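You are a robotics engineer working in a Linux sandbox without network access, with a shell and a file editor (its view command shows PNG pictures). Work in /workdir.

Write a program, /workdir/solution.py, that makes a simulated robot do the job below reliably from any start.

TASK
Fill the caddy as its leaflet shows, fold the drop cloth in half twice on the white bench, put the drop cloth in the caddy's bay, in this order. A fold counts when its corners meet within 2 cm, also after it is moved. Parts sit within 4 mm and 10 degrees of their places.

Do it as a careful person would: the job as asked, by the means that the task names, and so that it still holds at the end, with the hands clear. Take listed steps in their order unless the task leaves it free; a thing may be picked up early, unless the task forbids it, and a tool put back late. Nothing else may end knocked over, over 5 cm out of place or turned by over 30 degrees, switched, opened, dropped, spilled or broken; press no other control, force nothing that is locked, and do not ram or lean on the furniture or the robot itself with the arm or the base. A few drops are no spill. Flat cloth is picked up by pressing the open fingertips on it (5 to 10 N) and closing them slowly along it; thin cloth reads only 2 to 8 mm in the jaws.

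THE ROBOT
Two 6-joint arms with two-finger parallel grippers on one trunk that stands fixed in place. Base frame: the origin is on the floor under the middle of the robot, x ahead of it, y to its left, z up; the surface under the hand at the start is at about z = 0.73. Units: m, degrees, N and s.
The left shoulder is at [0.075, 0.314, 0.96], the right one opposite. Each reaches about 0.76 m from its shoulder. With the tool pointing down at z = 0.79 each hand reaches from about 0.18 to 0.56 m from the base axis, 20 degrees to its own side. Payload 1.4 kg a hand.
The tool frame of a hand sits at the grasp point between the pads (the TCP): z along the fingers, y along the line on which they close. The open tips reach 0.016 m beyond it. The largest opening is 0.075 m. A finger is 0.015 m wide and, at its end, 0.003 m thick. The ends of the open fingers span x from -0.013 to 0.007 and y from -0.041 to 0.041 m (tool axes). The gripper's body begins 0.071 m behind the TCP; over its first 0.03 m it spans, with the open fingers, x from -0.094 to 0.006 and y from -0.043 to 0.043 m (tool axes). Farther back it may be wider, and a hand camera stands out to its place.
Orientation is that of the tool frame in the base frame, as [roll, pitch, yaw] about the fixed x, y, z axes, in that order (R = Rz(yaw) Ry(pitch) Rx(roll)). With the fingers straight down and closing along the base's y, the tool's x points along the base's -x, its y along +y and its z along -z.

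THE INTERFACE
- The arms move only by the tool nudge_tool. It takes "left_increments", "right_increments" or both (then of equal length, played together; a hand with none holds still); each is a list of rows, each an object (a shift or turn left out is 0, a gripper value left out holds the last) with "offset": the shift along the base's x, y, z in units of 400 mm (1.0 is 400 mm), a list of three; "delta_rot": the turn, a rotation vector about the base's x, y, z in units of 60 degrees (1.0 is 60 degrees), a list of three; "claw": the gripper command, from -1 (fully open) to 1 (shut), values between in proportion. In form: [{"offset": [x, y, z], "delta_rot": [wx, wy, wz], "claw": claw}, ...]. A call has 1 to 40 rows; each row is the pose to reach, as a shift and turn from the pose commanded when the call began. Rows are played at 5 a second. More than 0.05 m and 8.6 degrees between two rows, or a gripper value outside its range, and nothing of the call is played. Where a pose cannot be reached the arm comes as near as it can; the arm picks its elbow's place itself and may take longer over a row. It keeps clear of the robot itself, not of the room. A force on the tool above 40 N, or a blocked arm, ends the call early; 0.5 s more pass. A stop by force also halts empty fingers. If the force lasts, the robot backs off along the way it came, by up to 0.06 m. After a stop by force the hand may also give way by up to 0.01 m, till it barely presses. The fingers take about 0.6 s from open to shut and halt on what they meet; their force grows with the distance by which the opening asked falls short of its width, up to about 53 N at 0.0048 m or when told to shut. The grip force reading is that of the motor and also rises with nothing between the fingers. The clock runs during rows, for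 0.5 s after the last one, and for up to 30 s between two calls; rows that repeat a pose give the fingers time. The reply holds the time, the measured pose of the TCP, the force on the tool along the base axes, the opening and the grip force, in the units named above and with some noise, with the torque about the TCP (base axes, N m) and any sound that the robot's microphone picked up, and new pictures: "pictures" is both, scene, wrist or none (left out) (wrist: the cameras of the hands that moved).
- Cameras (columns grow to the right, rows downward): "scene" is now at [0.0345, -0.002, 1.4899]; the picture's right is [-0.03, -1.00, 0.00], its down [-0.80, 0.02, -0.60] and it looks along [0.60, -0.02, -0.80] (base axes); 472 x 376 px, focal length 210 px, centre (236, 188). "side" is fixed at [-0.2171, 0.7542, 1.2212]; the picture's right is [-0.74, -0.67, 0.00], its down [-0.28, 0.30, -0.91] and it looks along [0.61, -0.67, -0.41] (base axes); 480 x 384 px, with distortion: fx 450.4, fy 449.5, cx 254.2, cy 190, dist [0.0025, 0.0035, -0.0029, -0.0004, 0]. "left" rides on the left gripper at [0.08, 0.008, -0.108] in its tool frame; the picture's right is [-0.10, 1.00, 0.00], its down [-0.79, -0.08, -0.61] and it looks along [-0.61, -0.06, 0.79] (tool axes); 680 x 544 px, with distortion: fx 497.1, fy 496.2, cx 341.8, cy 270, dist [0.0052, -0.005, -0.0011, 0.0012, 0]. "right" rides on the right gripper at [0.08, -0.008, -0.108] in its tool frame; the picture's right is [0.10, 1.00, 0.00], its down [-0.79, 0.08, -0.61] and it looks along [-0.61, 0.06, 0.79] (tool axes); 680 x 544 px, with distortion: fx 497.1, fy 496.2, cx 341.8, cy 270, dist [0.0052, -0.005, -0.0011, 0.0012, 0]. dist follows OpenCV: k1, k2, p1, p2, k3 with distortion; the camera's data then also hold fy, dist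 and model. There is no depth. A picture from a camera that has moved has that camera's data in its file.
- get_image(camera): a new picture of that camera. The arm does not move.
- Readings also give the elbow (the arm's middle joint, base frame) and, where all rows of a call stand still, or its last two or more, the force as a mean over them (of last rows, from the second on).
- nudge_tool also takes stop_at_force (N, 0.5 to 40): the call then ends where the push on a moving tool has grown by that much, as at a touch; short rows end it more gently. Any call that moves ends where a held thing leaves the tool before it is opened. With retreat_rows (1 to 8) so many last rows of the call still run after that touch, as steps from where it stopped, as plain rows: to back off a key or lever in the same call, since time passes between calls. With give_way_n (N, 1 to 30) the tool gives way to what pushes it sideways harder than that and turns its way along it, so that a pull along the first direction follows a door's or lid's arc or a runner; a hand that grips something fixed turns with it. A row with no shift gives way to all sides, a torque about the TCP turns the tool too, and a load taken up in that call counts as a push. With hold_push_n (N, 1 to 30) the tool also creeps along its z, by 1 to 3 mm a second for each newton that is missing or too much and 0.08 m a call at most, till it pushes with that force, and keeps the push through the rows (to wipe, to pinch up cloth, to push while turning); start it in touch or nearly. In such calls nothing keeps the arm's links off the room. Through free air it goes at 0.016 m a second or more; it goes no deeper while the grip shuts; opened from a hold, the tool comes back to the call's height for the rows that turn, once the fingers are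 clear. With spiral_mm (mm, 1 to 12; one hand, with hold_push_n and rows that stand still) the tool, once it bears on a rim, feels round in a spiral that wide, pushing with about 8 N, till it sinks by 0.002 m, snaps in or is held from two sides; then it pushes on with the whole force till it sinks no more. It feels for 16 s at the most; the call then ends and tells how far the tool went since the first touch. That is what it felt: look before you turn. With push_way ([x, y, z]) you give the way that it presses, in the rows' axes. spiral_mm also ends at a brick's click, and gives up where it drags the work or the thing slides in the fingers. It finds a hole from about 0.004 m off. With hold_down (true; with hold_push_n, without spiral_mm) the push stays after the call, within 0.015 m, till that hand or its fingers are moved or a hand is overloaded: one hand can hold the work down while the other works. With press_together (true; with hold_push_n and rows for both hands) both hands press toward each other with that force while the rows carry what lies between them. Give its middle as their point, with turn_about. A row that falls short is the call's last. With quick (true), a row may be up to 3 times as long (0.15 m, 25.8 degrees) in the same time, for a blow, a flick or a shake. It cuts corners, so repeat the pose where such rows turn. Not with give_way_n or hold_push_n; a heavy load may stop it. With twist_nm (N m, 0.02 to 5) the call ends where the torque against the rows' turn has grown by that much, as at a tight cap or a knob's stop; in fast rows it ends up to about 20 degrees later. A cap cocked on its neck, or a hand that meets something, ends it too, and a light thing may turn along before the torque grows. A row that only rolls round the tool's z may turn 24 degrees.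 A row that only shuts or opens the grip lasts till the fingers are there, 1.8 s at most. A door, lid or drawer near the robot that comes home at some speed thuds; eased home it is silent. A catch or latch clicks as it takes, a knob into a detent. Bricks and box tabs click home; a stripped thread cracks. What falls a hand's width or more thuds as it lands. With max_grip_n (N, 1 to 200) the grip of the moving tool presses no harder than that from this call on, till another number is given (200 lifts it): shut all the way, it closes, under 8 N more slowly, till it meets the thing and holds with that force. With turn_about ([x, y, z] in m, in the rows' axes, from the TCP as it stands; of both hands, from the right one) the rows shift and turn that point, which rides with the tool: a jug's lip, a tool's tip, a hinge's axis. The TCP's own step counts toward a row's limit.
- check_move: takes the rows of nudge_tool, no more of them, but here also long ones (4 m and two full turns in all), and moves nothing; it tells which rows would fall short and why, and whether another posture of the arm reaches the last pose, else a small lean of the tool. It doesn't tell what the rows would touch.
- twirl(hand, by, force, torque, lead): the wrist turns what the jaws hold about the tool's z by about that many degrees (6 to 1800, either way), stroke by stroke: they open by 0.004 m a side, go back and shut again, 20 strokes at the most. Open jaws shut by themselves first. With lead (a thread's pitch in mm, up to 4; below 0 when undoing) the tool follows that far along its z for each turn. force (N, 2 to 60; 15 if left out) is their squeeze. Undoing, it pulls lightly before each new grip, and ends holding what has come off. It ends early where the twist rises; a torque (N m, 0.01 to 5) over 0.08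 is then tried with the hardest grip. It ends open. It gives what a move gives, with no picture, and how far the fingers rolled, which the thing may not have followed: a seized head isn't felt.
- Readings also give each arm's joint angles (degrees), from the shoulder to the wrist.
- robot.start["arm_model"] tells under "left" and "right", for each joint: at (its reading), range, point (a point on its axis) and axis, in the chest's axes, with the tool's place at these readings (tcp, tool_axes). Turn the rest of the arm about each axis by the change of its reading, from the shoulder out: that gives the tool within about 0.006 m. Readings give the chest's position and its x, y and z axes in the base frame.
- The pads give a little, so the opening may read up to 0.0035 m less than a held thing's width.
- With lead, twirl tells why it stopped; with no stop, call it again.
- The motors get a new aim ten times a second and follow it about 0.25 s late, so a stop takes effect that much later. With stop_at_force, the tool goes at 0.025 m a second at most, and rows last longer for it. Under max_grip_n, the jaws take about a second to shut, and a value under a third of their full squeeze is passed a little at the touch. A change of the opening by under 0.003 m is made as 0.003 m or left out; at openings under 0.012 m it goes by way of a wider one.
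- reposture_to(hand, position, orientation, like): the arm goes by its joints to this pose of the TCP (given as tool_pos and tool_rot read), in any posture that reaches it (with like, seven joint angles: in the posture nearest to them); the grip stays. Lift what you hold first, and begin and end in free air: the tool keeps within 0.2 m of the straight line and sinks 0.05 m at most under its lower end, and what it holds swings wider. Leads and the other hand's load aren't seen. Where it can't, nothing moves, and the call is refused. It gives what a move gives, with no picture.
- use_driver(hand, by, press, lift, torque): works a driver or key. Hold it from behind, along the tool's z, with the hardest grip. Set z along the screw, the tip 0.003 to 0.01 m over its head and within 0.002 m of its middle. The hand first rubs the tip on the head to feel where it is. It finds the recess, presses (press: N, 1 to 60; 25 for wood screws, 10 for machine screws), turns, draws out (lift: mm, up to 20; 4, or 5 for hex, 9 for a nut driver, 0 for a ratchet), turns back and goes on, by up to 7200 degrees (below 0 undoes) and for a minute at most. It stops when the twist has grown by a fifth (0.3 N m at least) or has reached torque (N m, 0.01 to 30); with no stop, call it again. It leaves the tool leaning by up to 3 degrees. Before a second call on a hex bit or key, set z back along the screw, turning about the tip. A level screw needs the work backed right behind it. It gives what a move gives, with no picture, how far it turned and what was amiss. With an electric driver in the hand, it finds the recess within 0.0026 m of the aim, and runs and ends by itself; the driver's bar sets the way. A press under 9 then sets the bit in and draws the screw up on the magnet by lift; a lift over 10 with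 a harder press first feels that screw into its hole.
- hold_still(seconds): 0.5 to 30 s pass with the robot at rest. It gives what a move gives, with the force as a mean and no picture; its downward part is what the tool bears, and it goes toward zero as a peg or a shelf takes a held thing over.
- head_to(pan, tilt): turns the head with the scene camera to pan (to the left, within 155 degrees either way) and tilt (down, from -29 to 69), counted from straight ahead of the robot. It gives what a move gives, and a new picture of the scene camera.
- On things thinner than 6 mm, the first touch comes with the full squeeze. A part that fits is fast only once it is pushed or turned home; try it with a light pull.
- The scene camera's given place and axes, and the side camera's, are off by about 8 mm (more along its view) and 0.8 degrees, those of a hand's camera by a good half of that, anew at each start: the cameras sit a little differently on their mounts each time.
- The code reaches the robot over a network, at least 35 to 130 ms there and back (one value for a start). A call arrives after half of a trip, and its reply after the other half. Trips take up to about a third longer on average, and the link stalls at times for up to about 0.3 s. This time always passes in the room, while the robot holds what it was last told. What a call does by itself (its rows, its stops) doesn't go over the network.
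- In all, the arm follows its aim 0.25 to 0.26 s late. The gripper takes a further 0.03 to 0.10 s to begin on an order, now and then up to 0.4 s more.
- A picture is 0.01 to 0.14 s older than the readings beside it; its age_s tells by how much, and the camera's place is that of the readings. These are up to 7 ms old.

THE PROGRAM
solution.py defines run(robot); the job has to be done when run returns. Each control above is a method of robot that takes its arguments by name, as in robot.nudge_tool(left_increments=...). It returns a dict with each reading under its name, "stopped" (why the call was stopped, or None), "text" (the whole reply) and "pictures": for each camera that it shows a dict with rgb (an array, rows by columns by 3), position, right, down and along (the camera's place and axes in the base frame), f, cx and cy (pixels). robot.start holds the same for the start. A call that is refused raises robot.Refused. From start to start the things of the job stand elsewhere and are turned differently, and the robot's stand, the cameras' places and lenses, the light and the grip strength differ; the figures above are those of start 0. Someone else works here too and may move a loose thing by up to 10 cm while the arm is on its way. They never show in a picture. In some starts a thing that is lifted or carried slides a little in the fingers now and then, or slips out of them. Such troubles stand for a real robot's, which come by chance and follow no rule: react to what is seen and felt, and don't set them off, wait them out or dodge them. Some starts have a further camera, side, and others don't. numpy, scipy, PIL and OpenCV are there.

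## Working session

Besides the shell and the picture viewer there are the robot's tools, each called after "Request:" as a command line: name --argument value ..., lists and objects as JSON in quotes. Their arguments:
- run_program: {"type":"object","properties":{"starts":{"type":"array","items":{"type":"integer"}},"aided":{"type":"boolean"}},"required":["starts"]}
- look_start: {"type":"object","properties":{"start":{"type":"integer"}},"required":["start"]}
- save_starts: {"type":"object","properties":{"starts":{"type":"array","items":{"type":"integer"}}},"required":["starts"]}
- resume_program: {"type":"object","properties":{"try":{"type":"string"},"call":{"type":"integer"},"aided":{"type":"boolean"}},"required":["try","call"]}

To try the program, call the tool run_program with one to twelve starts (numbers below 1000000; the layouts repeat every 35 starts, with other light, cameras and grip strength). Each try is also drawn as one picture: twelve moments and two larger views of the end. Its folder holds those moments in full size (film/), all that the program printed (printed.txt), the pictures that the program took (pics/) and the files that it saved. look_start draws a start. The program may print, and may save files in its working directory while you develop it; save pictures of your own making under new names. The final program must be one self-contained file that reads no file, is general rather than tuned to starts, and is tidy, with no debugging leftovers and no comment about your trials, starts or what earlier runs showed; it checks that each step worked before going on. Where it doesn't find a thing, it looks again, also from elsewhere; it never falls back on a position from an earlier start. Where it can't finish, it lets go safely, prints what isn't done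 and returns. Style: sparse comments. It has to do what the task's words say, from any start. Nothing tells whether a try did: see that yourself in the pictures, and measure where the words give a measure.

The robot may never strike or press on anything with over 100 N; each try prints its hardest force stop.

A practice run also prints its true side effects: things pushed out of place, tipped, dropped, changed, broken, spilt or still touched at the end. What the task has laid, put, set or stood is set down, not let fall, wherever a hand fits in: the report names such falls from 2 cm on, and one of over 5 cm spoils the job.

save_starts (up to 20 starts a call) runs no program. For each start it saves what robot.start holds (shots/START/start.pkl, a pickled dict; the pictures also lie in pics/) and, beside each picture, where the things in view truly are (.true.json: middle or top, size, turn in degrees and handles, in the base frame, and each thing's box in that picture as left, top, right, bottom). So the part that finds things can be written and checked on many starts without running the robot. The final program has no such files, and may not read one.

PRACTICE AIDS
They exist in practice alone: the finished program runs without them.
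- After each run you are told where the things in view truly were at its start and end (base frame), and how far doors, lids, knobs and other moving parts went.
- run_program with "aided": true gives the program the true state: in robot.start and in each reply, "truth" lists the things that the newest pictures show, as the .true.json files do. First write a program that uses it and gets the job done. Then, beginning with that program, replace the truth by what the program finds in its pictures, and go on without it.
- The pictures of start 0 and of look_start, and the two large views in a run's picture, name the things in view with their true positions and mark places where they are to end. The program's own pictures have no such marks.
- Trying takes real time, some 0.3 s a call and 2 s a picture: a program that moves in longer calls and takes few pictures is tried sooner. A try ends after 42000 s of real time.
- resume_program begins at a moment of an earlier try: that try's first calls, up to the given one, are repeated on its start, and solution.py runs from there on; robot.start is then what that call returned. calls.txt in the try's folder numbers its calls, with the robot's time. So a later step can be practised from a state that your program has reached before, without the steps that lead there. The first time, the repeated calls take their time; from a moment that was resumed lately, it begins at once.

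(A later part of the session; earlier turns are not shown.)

View /tmp/s.png

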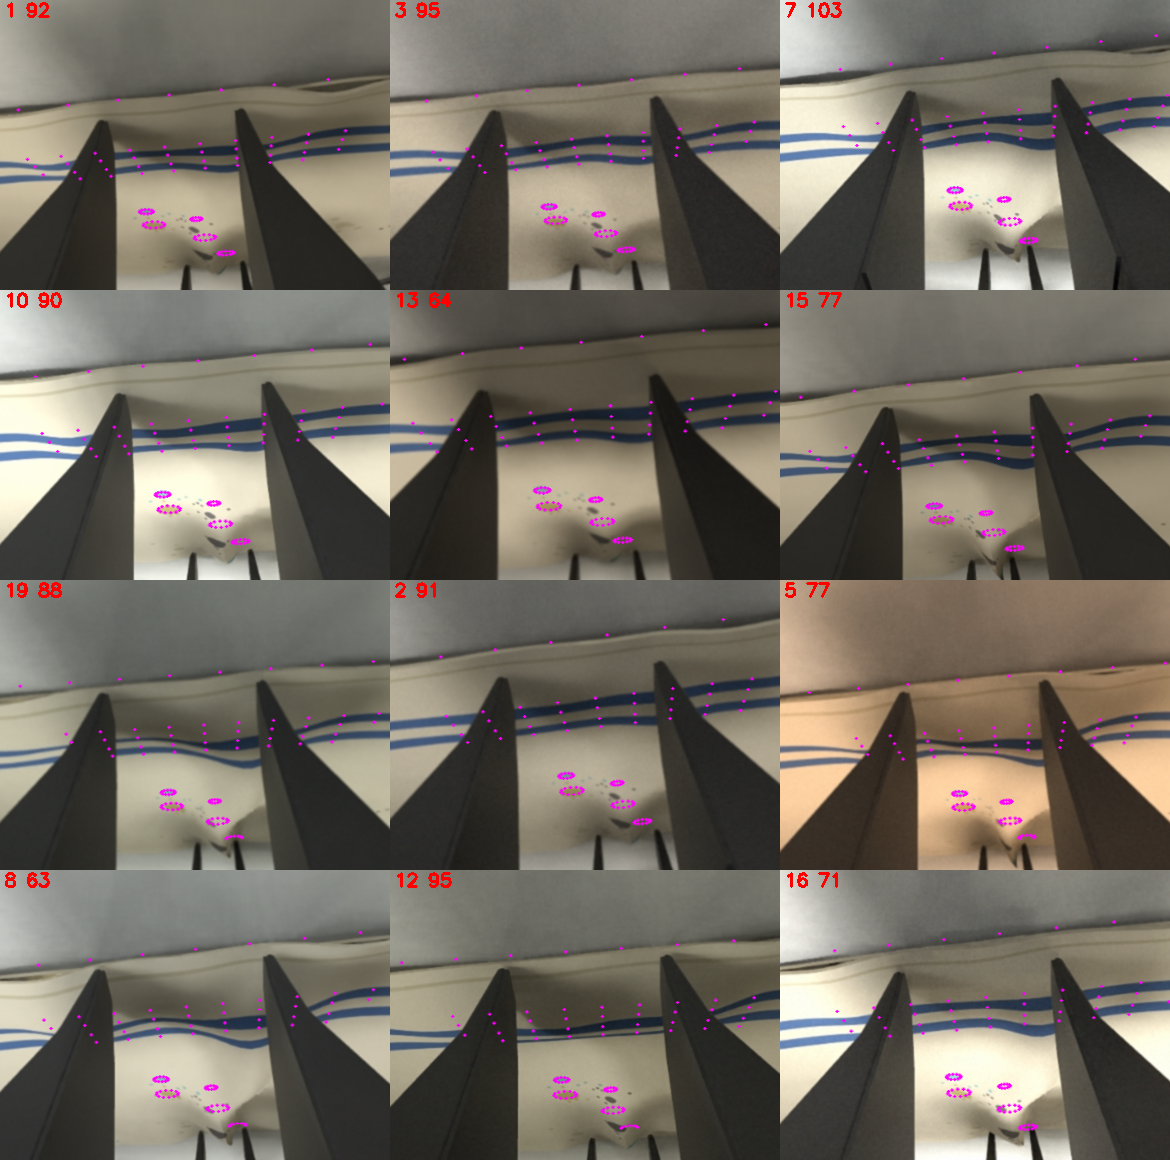

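```bash
cd /workdir && ls && wc -l src/*.py && cat src/q_fold.py
```

```text
__pycache__
dev
exp
mk.sh
pics
runs
shots
solution.py
src
src_ctx19
src_ctx21
start0
states
tile.py
v
   120 src/a_base.py
   250 src/b_arm.py
   193 src/c_view.py
   281 src/d_marks.py
   171 src/e_world.py
   171 src/f_hands.py
   269 src/g_parts.py
   143 src/h_grasp.py
   322 src/i_fill.py
   114 src/p_cloth.py
   244 src/q_fold.py
  2278 total


# -------------------------------------------------------- folding the cloth

EMPTY, FOUR_LAYERS = 0.0008, 0.0038


class Folder(Filler):
    """Folds the cloth by lifting its middle and draping it, and carries it by its corners."""

    def plan(self, tips, wishes, weights, width, even=()):
        poses, lack = fit_attitudes(self.world, tips, wishes, weights, width, even)
        if lack > 0.016:
            raise Trouble('the hands have no room at the cloth')
        return poses

    def stance(self, wishes, firmness, width, even=()):
        """A pose for each hand's wish of fingertips and attitude."""
        tips = {arm: [tip + 0.03 * UP * (arm in even), tip] for arm, (tip, _) in wishes.items()}
        poses = self.plan(tips, {arm: [wish] * 2 for arm, (_, wish) in wishes.items()}, np.array(firmness), width, even)
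        return {arm: (p[1], R[1]) for arm, (p, R) in poses.items()}

    def locate(self, guess, reach, spots, height, lean=0.0):
        """The cloth near where it is expected. Each hand looks from over its spot along its heading, if need be from elsewhere."""
        for higher, swing in ((0, 0), (0.05, 0.4), (0.05, -0.4)):
            wishes = {arm: (spot + (height + higher) * UP, attitude(heading + swing, lean)) for arm, (spot, heading) in spots.items()}
            with suppress(Trouble):
                goals = self.stance(wishes, 1, OPEN)
                self.travel(goals, openings=dict.fromkeys(goals, OPEN), rest=2, pictures='wrist')
                found, share = find_cloth(guess, [self.picture(arm) for arm in goals], reach)
                report(self, 'located', found, share)  #D
                if share > 0.4:
                    return found
        raise Trouble('the cloth does not lie as it should')

    def bear_down(self, arms, force, **options):
        return self.send({arm: list(np.linspace(arm.aim, arm.pushing(-force * UP), 4)[1:]) for arm in arms}, max_grip_n=200, **options)

    def lower_fingers(self, poses, force):
        self.reach({arm: arm.raised(p, R, p[2] + 0.007) for arm, (p, R) in poses.items()}, 0.001, speed=0.25)
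        self.move({arm: arm.line([(p - 0.004 * UP, R)]) for arm, (p, R) in poses.items()}, 0.15, free=False)
        self.bear_down(poses, force, pictures='wrist')

    def lift_fingers(self, poses):
        self.send({arm: list(np.linspace(arm.aim, arm.q + arm.lag[:, 0], 3)) for arm in poses})
        self.move({arm: arm.line([arm.raised(p, R, p[2] + 0.008)]) for arm, (p, R) in poses.items()}, 0.25, rest=1)

    def set_fingers(self, mark, spots, lean, force):
        """Press the open fingertips on the cloth, again and again till each hand's picture shows them on its spot."""
        wishes = {arm: (mark.world(spot), attitude(mark.place[2] + heading, radians(lean))) for arm, (spot, heading, _) in spots.items()}
        poses = self.stance(wishes, [3, 0.5, 0.5], 0.04, list(wishes))
        for arm, (p, R) in poses.items():
            self.travel({arm: arm.raised(p, R, p[2] + 0.04)}, stay=True, openings={arm: spots[arm][2]})
        self.reach({arm: arm.raised(p, R, p[2] + 0.016) for arm, (p, R) in poses.items()}, tries=1)
        astray = dict(poses)
        for attempt in range(6):
            if attempt:
                self.lift_fingers(astray)
            self.lower_fingers(astray, force)
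            for arm, (p, R) in list(astray.items()):
                seen = fingertips_on(mark, self.picture(arm), spots[arm][0][2])
                error = at_height(mark.world(seen) - wishes[arm][0], 0) if seen is not None else 0 * UP
                report(self, 'set', arm, mark, seen, spots[arm][0])  #D
                astray[arm] = poses[arm] = p - (error if attempt < 2 else 0.7 * error), R
                if abs(error @ R[:, 1]) < 0.0008 + 0.0002 * attempt and norm(error) < 0.005:
                    poses[arm] = p, R
                    del astray[arm]
            if not astray:
                break
        return poses

    def pinch(self, poses, force):
        """Close the pressing fingertips along the cloth and lift it a little."""
        for _ in range(3):
            widest = max(arm.width for arm in poses)
            if self.grip(dict.fromkeys(poses, 0), max(2, round(widest / 0.007))) or max(arm.width for arm in poses) < 0.004:
                break
            self.bear_down(poses, force, openings={arm: arm.width for arm in poses})
        note(self, 'closed', *poses)  #D
        self.lift_fingers(poses)
        report(self, 'pinched')  #D
        if min(arm.width for arm in poses) < EMPTY:
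            raise Trouble('the fingers get no hold of the cloth')

    def carry(self, poses, stages):
        """Lead the hands through the poses, in stages that each end at a pose and have a speed."""
        first = 1
        for last, speed in stages:
            for _ in range(3):
                arrived = self.move({arm: arm.line(list(zip(p, R))[first:last + 1]) for arm, (p, R) in poses.items()}, speed, rest=2)
                if min(arm.width for arm in poses) < EMPTY:
                    raise Trouble('the cloth has slipped from the fingers')
                if arrived:
                    break
                first += min(last - first, 1 + sum(norm(p[first:last + 1] - arm.pose()[0], axis=1) for arm, (p, _) in poses.items()).argmin())
            report(self, 'carried', last, poses)  #D
            if max(norm(arm.pose()[0] - p[last]) for arm, (p, _) in poses.items()) > 0.03:
                raise Blocked('the hands were stopped with the cloth')
            first = last + 1

    def drape(self, hang, goal, way, spin, drag):
        """Lift the cloth till it hangs, turn it, and lay it down along way so that the hands end at goal."""
        starts = {arm: present(arm) for arm in self.arms}
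        middle = np.mean([tip for tip, _ in starts.values()], 0)
        begin, top = goal - (hang + drag + 0.02) * way, BENCH + hang + 0.024
        bent, end = at_height(begin + 0.04 * way, top - 0.042), at_height(goal, BENCH + 0.009)
        centres = [at_height(middle, z) for z in (middle[2], BENCH + 0.25 * hang, BENCH + 0.65 * hang)]
        centres += [*np.linspace(at_height(middle, top), at_height(begin, top), 4), at_height(begin, top - 0.012), *np.linspace(bent, end, 5)]
        turns = spin * np.clip((np.arange(13) - 3) / 3, 0, 1)
        trailing = np.outer(np.clip((np.arange(13) - 8) / 4, 0, 1), radians(35) * way)
        tips, wishes = {}, {}
        for arm, (tip, (heading, *lean)) in starts.items():
            tips[arm] = centres + about(UP, turns) @ at_height(tip - middle, 0)
            wishes[arm] = np.c_[heading + turns, (about(UP, turns) @ [*lean, 0] - trailing)[:, :2]]
        weights = np.array([(10, 10, 10)] + [(0.8, 0.4, 0.4)] * 5 + [(1.2, 0.8, 0.8)] * 3 + [(0.8, 0.4, 0.4)] * 4)
        self.carry(self.plan(tips, wishes, weights, 0), ((3, 0.5), (6, 0.5), (8, 0.25), (12, 0.4)))

    def release(self, arms, aside, opening=0.024):
        """Open the fingers and draw them out of the cloth."""
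        self.grip(dict.fromkeys(arms, opening), 2)
        paths = {}
        for arm in arms:
            p, R = arm.pose()
            out = p - 0.025 * R[:, 2] + 0.012 * aside
            paths[arm] = arm.line([arm.raised(out, R, out[2] + height) for height in (0.001, 0.05)])
        self.move(paths, 0.4)

    def find_sheet(self):
        self.park(*self.arms)
        view = View(self.call('head_to', pan=0, tilt=56)['pictures']['scene'])
        sheet, share = find_landmark(self.world.sheet, view, radians(np.arange(-24, 25, 4)))
        if share < 0.35 or norm(sheet.place[:2] - self.world.sheet.place[:2]) < 0.04:
            sheet = self.world.sheet
        spots = {arm: (sheet.world([0, 0.135 * arm.side, 0]), sheet.place[2] - arm.side * pi / 2) for arm in self.arms}
        return self.locate(sheet, 0.05, spots, 0.2)

    def fold_once(self, sheet):
        """Gives the folded cloth as it lies."""
        site = first_site(self.world)
        yaw, way = site.place[2], level(site.place[2])
        spots = {arm: ((0, (Sheet.HALF[1] - 0.018) * arm.side, 0.001), -arm.side * pi / 2, 0.042) for arm in self.arms}
        self.pinch(self.set_fingers(sheet, spots, 15, 6), 6)
        self.drape(0.1855, site.world([0.185, 0, 0]), way, yaw - sheet.place[2], 0.03)
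        self.release(self.arms, way)
        self.park(self.right)
        return self.locate(site, 0.06, {self.left: (site.world([-0.02, 0, 0]), yaw)}, 0.17)

    def fold_again(self, half):
        """The left hand keeps hold of the new crease. Gives the folded cloth as it lies."""
        site = second_site(self.world, self.right)
        yaw, way = site.place[2], level(site.place[2] + pi / 2)
        left, right = self.arms
        poses = self.set_fingers(half, {left: ((0.021, -0.001, 0.002), 0, VARY['b']), right: ((0.178, -0.0005, 0.003), pi, 0.044)}, 25, 9)
        self.lift_fingers({left: poses[left]})
        self.grip({right: 0.044 - VARY['lead']}, 3)
        report(self, 'led')  #D
        self.lower_fingers({left: poses[left]}, 9)
        report(self, 'set', left, half, fingertips_on(half, self.picture(left), 0.002), (0.021, -0.001, 0.002))  #D
        self.pinch(poses, 9)
        self.drape(0.128, site.world([0.0915, 0.135, 0]), way, yaw - half.place[2], 0.025)
        self.release([right], way)
        self.rest_crease()
        return self.locate(site, 0.025, {self.right: (site.world([-0.025, -0.035, 0]), yaw + 0.7)}, 0.1, 0.3)

    def rest_crease(self):
        """Let the folded cloth lie by itself for a moment, and take its crease again."""
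        left, (p, R) = self.left, self.left.pose()
        self.grip({left: 0.04}, 3)
        self.move({left: left.line([(p + 0.012 * UP, R)])}, 0.25, rest=6)
        report(self, 'bench')  #D
        self.reach({left: (p - 0.002 * UP, R)}, tries=2, speed=0.25)
        self.grip({left: 0}, 5)
        report(self, 'again')  #D

    def take_corners(self, quarter):
        """The left hand raises the crease till the corners stand up as a flap, and the right takes them by their faces."""
        left, right = self.arms
        corner, (crease, held) = quarter.world([0.004, 0.008, 0]), present(left)
        edge = unit(at_height(crease - 0.012 * level(quarter.place[2]) - corner, 0))
        slant = radians(50)
        heading = bearing(edge) - slant
        base = level(heading)
        length, inset = (crease - corner) @ edge + 0.003, (crease - corner) @ np.cross(edge, UP)
        top = corner + (length * cos(slant) + inset * sin(slant)) * base + (length * sin(slant) - inset * cos(slant) + 0.008) * UP
        spot = corner + 0.034 * base + 0.017 * UP
        poses = self.stance({right: (spot, attitude(heading, radians(45))), left: (top, attitude(heading - 0.3, radians(25), heading + pi))},
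                            [[[2]], [[0.6]]], 0.07)
        p, R = poses[right]
        self.travel({right: tip_pose(spot - 0.05 * base + 0.06 * UP, attitude_of(R) - np.r_[0, 0.25 * base[:2]])})
        rising = [tip_pose(crease + t * (top - crease), held + t * wrap(attitude_of(poses[left][1]) - held)) for t in (0.25, 0.5, 0.75, 1)]
        self.move({left: left.line(rising)}, 0.4)
        self.reach({left: rising[-1]}, tries=1)
        self.reach({right: (p - 0.032 * base + 0.02 * UP, R)}, tries=1)
        for deeper in (0, 0.008, 0.016):
            self.reach({right: (p + deeper * base, R)}, tries=2, speed=0.3, openings={right: OPEN})
            self.grip({right: 0}, 6)
            self.send({right: [right.aim] * 2}, {right: 0})
            report(self, 'corners', deeper)  #D
            if right.width > FOUR_LAYERS:
                break
            self.grip({right: OPEN}, 4)
        else:
            raise Trouble('the fingers do not get all corners of the cloth')
        self.move({left: left.line(rising[-2::-1])}, 0.5)
        self.release([left], edge)
        self.park(left)

    def laying(self, goal):
        """The way on which the right hand hangs the cloth and lays it down at goal, and how awkward that is."""
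        tip, (heading, *lean) = present(self.right)
        inward = goal.frame[1] @ unit(np.array([0.18, 0.115, 0]))
        end = goal.world([0.02, 0.033, goal.floor + 0.011])
        begin, hanging = end + 0.182 * inward, BENCH + goal.floor + 0.207
        top = hanging + (0.09 if goal.floor else 0.035)
        over = at_height(tip + 0.07 * unit(np.r_[lean, 0]), top)
        tips = [*np.linspace(tip, over, 4), *np.linspace(over, at_height(begin, top), 4)[1:]]
        tips += [at_height(begin + t * (end - begin), hanging + drop * (end[2] - hanging))
                 for t, drop in ((0, 0), (0.2, 0.15), (0.5, 0.45), (0.8, 0.78), (1, 1))]
        last = unwound(self.right, end, bearing(inward) + pi / 2)
        keys = [np.r_[heading, lean], np.r_[heading, np.multiply(lean, 0.3)], attitude(last, 0.4, bearing(inward)), attitude(last, 0.8, bearing(inward))]
        wishes = np.stack([np.interp(range(12), (0, 3, 6, 8, 11), np.repeat(column, (1, 1, 2, 1))) for column in np.transpose(keys)], 1)
        weights = np.array([(10, 10, 10)] + [(1, 0.4, 0.4)] * 10 + [(1.5, 1, 1)])
        poses, lack = fit_attitudes(self.world, {self.right: tips}, {self.right: wishes}, weights, 0.01)
        change = wrap(attitude_of(poses[self.right][1][-1]) - wishes[-1])
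        return 100 * lack + abs(change[0]) + norm(change[1:]), poses, goal

    def lay(self, *goals):
        """Lay the cloth down at the handiest of the goals, and give that."""
        cost, poses, goal = min((self.laying(goal) for goal in goals), key=lambda option: option[0])
        log('   GAPS cost %.2f' % cost)  #D
        if cost > 3.5:
            raise Trouble('the hand has no room to lay the cloth down')
        self.carry(poses, ((3, 0.5), (7, 0.5), (11, 0.35)))
        return goal

    def stow(self):
        caddy = self.world.caddy
        goal = self.lay(*(Quarter([*caddy.world([0.065 * side, 0.055 - 0.09 * side, 0])[:2], caddy.place[2] + side * pi / 2], Caddy.FLOOR)
                          for side in (1, -1)))
        self.release([self.right], 0 * UP, 0.016)
        report(self, 'bay')  #D
        middle = goal.world([0.09, 0.065, 0])
        heading = bearing(middle - self.right.base)
        return self.locate(goal, 0.04, {self.right: (middle - 0.08 * level(heading), heading)}, 0.2)
```

```bash
cd /workdir && cat /tmp/tB.py; cat src/d_marks.py | sed -n '/^class Sheet/,$p'; cat dev/x21.py; cat mk.sh
```

```text
exec(open('/workdir/dev/lib.py').read())
import re
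def tips(mark, view, height, R0=.17):
    p, R = view.tool(); tip = p + R @ TIP
    rest = at_height(tip, BENCH + height + 0.0055 * abs(R[2, 0]))
    patch = Patch(mark, view, tip); e=mark.shape(mark.local(view.p)); d=norm(e.points-mark.local(tip),axis=1)
    spot=np.abs(e.steps[:,0]+20)>1; spot&=(np.abs(e.steps-(CREAM-STRIPE)).sum(1)>1)
    patch.near=e[(d<.06)|(spot&(d<R0))]
    res=[]
    for pitch in radians(np.arange(-4,4.1,.5)):
        v=copy(view);M=about(R[:,1],pitch);v.p,v.R=rest+M@(view.p-tip),M@view.R
        sc,m=sweep(patch,[v],.014,.002,radians([-1.5,0,1.5]),3)[0];res.append((sc,pitch,v,m))
    sc,pitch,v,m=max(res,key=lambda r:r[0])
    f=fit_camera(v, m.edges(v), (4, 3, 2), 0.008, 0.002)
    eye, axes = view.arm.eye
    return m.local(v.p + v.R @ axes.T @ (TIP - eye)),np.degrees(pitch),sc,f,v,m
ims=[]
for s in map(int,sys.argv[1:]):
    C=calls(f'032_start{s}');arms,w=arms_from(s);L=open(f'/workdir/runs/032_start{s}/log.txt').read()
    half=Half(np.array(re.search(r'located Half \[(.*?)\]',L).group(1).split(),float));o=[]
    ns=[int(x) for x in re.findall(r'>> (\d+) t\d+ set l',L.split('located Half')[1])]
    for n in ns:
        v=view_of(C,n,arms,'left');t=time.time();seen,pitch,sc,f,v2,m=tips(half,v,.002);rd=half.local(present(arms['left'])[0])
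        o.append('(%.0f,%.1f|%.0f,%.1f p%.1f s%.0f)'%(*(1000*seen[:2]),*(1000*rd[:2]),pitch,sc))
    print(s,*o,'%.1fs'%(time.time()-t))
    im=bgr(v.image);dots(im,v2.project(m.edges(v2).points),r=1);cv2.putText(im,f'{s} {n}',(154,126),0,.6,(0,0,255),2);ims.append(im[110:400,150:540])
ims+=[ims[0]*0]*(-len(ims)%3);cv2.imwrite('/tmp/s.png',np.vstack([np.hstack(ims[i:i+3]) for i in range(0,len(ims),3)]))
class Sheet(Landmark):
    """The cloth while it lies open."""
    HALF, STRIPES = np.array([0.1995, 0.1472]), [(0.0276, 0.034), (0.0416, 0.048)]
    SPOTS = [(-109.3, -24.4, 3.1, TEAL), (-93, -3.6, 2.6, GREY), (-89, -24.7, 5.2, OCHRE), (-73.5, 102.3, 3, GREY),
             (-59.4, -2.5, 5.7, GREY), (-21.6, 6.9, 4.8, TEAL), (6.7, -75.2, 4.4, TEAL), (82.5, -29.8, 5.4, OCHRE), (96.7, -83.4, 4.4, OCHRE)]

    @classmethod
    def spots(cls, count, origin):
        """The first so many of the paint spots printed on the cloth."""
        return [Edges.circle(np.array([x, y, 0]) / 1000 + origin, radius / 1000, 12, CREAM - paint) for x, y, radius, paint in cls.SPOTS[:count]]

    def shape(self, eye):
        x, y = self.HALF
        far = eye[2] > 0.6
        parts = box_outline(eye, (-x, -y, 0.001), (x, y, 0.001), CLOTH_EDGE, 0.03 if far else 0.015)
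        parts += self.spots(0 if far else 9, 0.0015 * UP)
        step = (60, 35, -10) if far else CREAM - STRIPE
        for outer, inner in [(0.0276, 0.048)] if far else self.STRIPES:
            for low, high in ((x - inner, x - outer), (outer - x, inner - x)):
                parts += stripe_outline(eye, (low, -y, 0.0015), (high, y, 0.0015), step, 0.01 if far else 0.024)
        return Edges.join(parts)


class Half(Landmark):
    """The cloth folded once, from the middle of its open edge; x runs to the crease."""

    def shape(self, eye):
        length, y = Sheet.HALF
        parts = box_outline(eye, (0, -y, 0.001), (length - 0.004, y, 0.0035), CLOTH_EDGE, 0.015) + Sheet.spots(6, (length, 0, 0.004))
        for low, high in Sheet.STRIPES:
            parts += stripe_outline(eye, (low, -y, 0.0035), (high, y, 0.0035), CREAM - STRIPE, 0.012)
        return Edges.join(parts)


class Quarter(Landmark):
    """The corners of the cloth folded twice; x runs to the first crease and y to the second."""

    def __init__(self, place, floor=0):
        super().__init__(place)
        self.floor = floor

    def shape(self, eye):
        low, top, step = self.floor + 0.003, self.floor + 0.007, (-30, -45, -55) if self.floor else CLOTH_EDGE
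        parts = [Edges.line((0, 0, low), (0.12, 0, low), 24, step), Edges.line((0, 0.06, low), (0, 0, low), 14, step)]
        for near, far in Sheet.STRIPES:
            end, outer, _, inner, tip, *_ = stripe_outline(eye, (near, 0, top), (far, 0.045, top), CREAM - STRIPE, 0.005)
            parts += [end, outer, inner] + [tip] * 4
        return Edges.join(parts)


class Patch(Landmark):
    """What a landmark shows near a point."""

    def __init__(self, mark, view, centre):
        super().__init__(mark.place)
        edges = mark.shape(mark.local(view.p))
        self.near = edges[norm(edges.points - mark.local(centre), axis=1) < 0.13]

    def shape(self, eye):
        return self.near


def sweep(mark, views, reach, step, yaws, gap):
    """For each yaw the best score and place on a grid round the landmark, best first."""
    shifts, places = grid(reach, step), []
    for yaw in yaws:
        trial = mark.shifted([0, 0, yaw])
        score = sum(view.support(trial.edges(view), shifts, gap) for view in views)
        places.append((score.max(), trial.shifted(shifts[score.argmax()])))
    return sorted(places, key=lambda found: -found[0])


def find_landmark(guess, view, yaws):
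    """Search the head camera's picture. Gives the landmark and the share of its outline that fits."""
    rough = sweep(guess, [view], 0.21, 0.01, yaws, 2.5)[:6]
    score, mark = max((sweep(mark, [view], 0.015, 0.003, radians(np.arange(-4, 5)), 1.5)[0] for _, mark in rough),
                      key=lambda found: found[0])
    return mark, score / len(mark.edges(view).points)


def adjust(sightings, arms, landmarks, scale):
    """Fit the arms' calibrations and the landmarks' places to all matched edges together."""
    views = list({id(s[0]): s[0] for s in sightings}.values())
    blocks = [(arm, name, spread) for arm in arms for name, spread in
              (('offsets', radians([3] * 6)), ('shift', [0.012] * 3), ('tilt', [0.004, 0.004, 0.0001]))]
    blocks += [(mark, 'place', [0.015, 0.015, 0.03]) for mark in landmarks]
    blocks += [(view, 'play', radians([0.15] * 6)) for view in views]
    spread = np.concatenate([block[2] for block in blocks])
    ends = np.cumsum([len(block[2]) for block in blocks])
    at = {(id(owner), name): slice(end - len(size), end) for (owner, name, size), end in zip(blocks, ends)}
    for _ in range(3):
        residuals, jacobians = [], []
        for view, mark, local, pixels, normal in sightings:
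            points = mark.world(local)
            residual, gradient = view.misfit(points, pixels, normal)
            _, _, origins, axes = view.arm.chain(view.q + view.play)
            by_joint = np.stack([-np.cross(points - o, gradient) @ a for o, a in zip(origins, axes)], 1)
            J = np.zeros((len(points), len(spread)))
            J[:, at[id(view.arm), 'offsets']] = J[:, at[id(view), 'play']] = by_joint
            J[:, at[id(view.arm), 'shift']] = -gradient
            J[:, at[id(view.arm), 'tilt']] = -np.cross(points - origins[1], gradient)
            J[:, at[id(mark), 'place']] = twist_jacobian(points, gradient, mark.frame[0])[:, [3, 4, 2]]
            residuals.append(residual)
            jacobians.append(J)
        state = np.concatenate([getattr(owner, name) - (owner.prior if name == 'place' else 0) for owner, name, _ in blocks])
        step = robust_step(np.concatenate(residuals), np.vstack(jacobians), scale, state, spread)
        for owner, name, _ in blocks:
            setattr(owner, name, getattr(owner, name) + step[at[id(owner), name]])
        for view in views:
            view.place()


def lock_on(view, marks, reach):
    """Turn the camera to where the landmarks are in its picture. Gives the number of fitting samples."""
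    view.place()
    edges, p, R = Edges.join([mark.edges(view) for mark in marks]), view.p, view.R
    shifts, results = grid(reach, 5)[:, :2], []
    for roll in (0, -0.05, 0.05) if reach > 40 else (0,):
        view.p, view.R = p, R @ about(UP, roll)
        uv, normal = view.normals(edges)
        shift = shifts[view.contrast(uv + shifts[:, None], normal, edges.steps, 6).sum(1).argmax()] / view.focal
        view.R = view.R @ turn([shift[1], -shift[0], 0])
        results.append((*fit_camera(view, edges, (12, 8, 5, 3, 2), 0.015, 0.006), view.p, view.R))
    fitting, visible, view.p, view.R = max(results, key=lambda result: result[0])
    return fitting if fitting > max(0.45 * visible, 30) else 0


def calibrate_arm(arm, views, mark):
    """Lock on from several seed pictures; keep the calibration that explains the most. Gives that number."""
    def restore(offsets, shift, tilt, place, plays):
        arm.offsets, arm.shift, arm.tilt, mark.place = offsets, shift, tilt, place
        for view, view.play in zip(views, plays):
            view.place()

    def state():
        return arm.offsets, arm.shift, arm.tilt, mark.place, [view.play for view in views]

    blank, results = state(), [(0, state())]
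    strength = {view: lock_on(view, [mark], 90) for view in views}
    order = sorted(views, key=lambda view: -strength[view])
    for seed in order[:4]:
        restore(*blank)
        sightings = []
        for view in [seed] + [view for view in order if view is not seed]:
            if lock_on(view, [mark], 35 if sightings else 90):
                sightings += sight(view, [mark])
                adjust(sightings, [arm], [mark], 1.0)
                restore(*state())
        for reach in (5, 3) if sightings else ():
            adjust([s for view in views for s in sight(view, [mark], reach)] or sightings, [arm], [mark], reach / 4)
        results.append((sum(len(s[2]) for view in views for s in sight(view, [mark], 1.5)), state()))
    count, best = max(results, key=lambda result: result[0])
    restore(*best)
    return count


def sight(view, marks, reach=2):
    sightings = []
    for mark in marks:
        edges = mark.edges(view)
        pixels, normal, found, _ = view.match(edges, reach)
        found &= norm(edges.points - view.p, axis=1) < 0.6
        if found.sum() > 10:
            sightings.append((view, mark, mark.local(edges.points[found]), pixels[found], normal[found]))
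    return sightings


def find_cloth(guess, views, reach, step=0.003, yaws=range(-15, 16, 3)):
    """Fit the cloth to the hand cameras' pictures. Gives it and the share of its visible outline that fits."""
    mark = sweep(guess, views, reach, step, radians(yaws), 4)[0][1]
    for within in (8, 6, 4, 4):
        residuals, jacobians = [np.zeros(0)], [np.zeros((0, 3))]
        for view, _, local, pixels, normal in (s for view in views for s in sight(view, [mark], within)):
            residual, gradient = view.misfit(mark.world(local), pixels, normal)
            residuals.append(residual)
            jacobians.append(twist_jacobian(mark.world(local), gradient, mark.frame[0])[:, [3, 4, 2]])
        residuals = np.concatenate(residuals)
        mark = mark.shifted(robust_step(residuals, np.vstack(jacobians), within / 3, np.zeros(3), np.array([0.01, 0.01, 0.05])))
    visible = sum(view.sample(view.project(mark.edges(view).points)[None])[1].sum() for view in views)
    return mark, len(residuals) / max(visible, 40)


def fingertips_on(mark, view, height):
    """Where on the cloth the fingertips press, at that height over the bench, as their camera shows it; or None."""
    p, R = view.tool()
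    tip = p + R @ TIP
    view.p = view.p + (BENCH + height + 0.0055 * abs(R[2, 0]) - tip[2]) * UP
    patch, share = find_cloth(Patch(mark, view, tip), [view], 0.01, 0.0015, np.arange(-3, 3.1, 1.5))
    fit_camera(view, patch.edges(view), (4, 3, 2), 0.005, 0.001)
    eye, axes = view.arm.eye
    return patch.local(view.p + view.R @ axes.T @ (TIP - eye)) if share > 0.4 else None
exec(open('/workdir/dev/report.py').read())
STARTS = [1, 2, 3, 5, 7, 8, 10, 12, 13, 15, 16, 19]
def run(robot):
    global VARY
    k = STARTS.index(START); VARY = dict(b=(.038, .041, .044)[k % 3], lead=(.012, .022)[k // 3 % 2]); log('   >>', VARY)
    w = fresh_state(Folder, Recorder(robot)); w.first_truth = dict(w.robot.truth); gauge_on(w); t0 = time.time()
    w.world.parts = {('seat', name): w.world.seat(name) for name in Caddy.HOLES} | {i: w.world.brush_at_home(i) for i in range(3)}
    for c in PAINTS:
        t = w.robot.truth.get(c + ' paint pot')
        if t and not isinstance(robot, Fake): w.world.parts[c] = Part(c, w.mine(t['centre']) - [0, 0, .022])
    if isinstance(robot, Fake): w.world.parts = {name: w.world.seat(name) for name in Caddy.HOLES}
    try:
        quarter = w.fold_again(w.fold_once(w.find_sheet()))
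        if isinstance(robot, Fake): w.take_corners(quarter); w.stow(); w.park(*w.arms)
    except Exception: log(traceback.format_exc()); print('ERR')
    finally: log('real %.0f sim %.0f' % (time.time() - t0, w.reply['time']))
#!/bin/bash
# mk.sh driver : src + dev harness + experiment driver -> solution.py
cat /workdir/src/*.py /workdir/dev/rec.py /workdir/dev/$1.py > /workdir/solution.py && python -m py_compile /workdir/solution.py
python /workdir/dev/names.py
```

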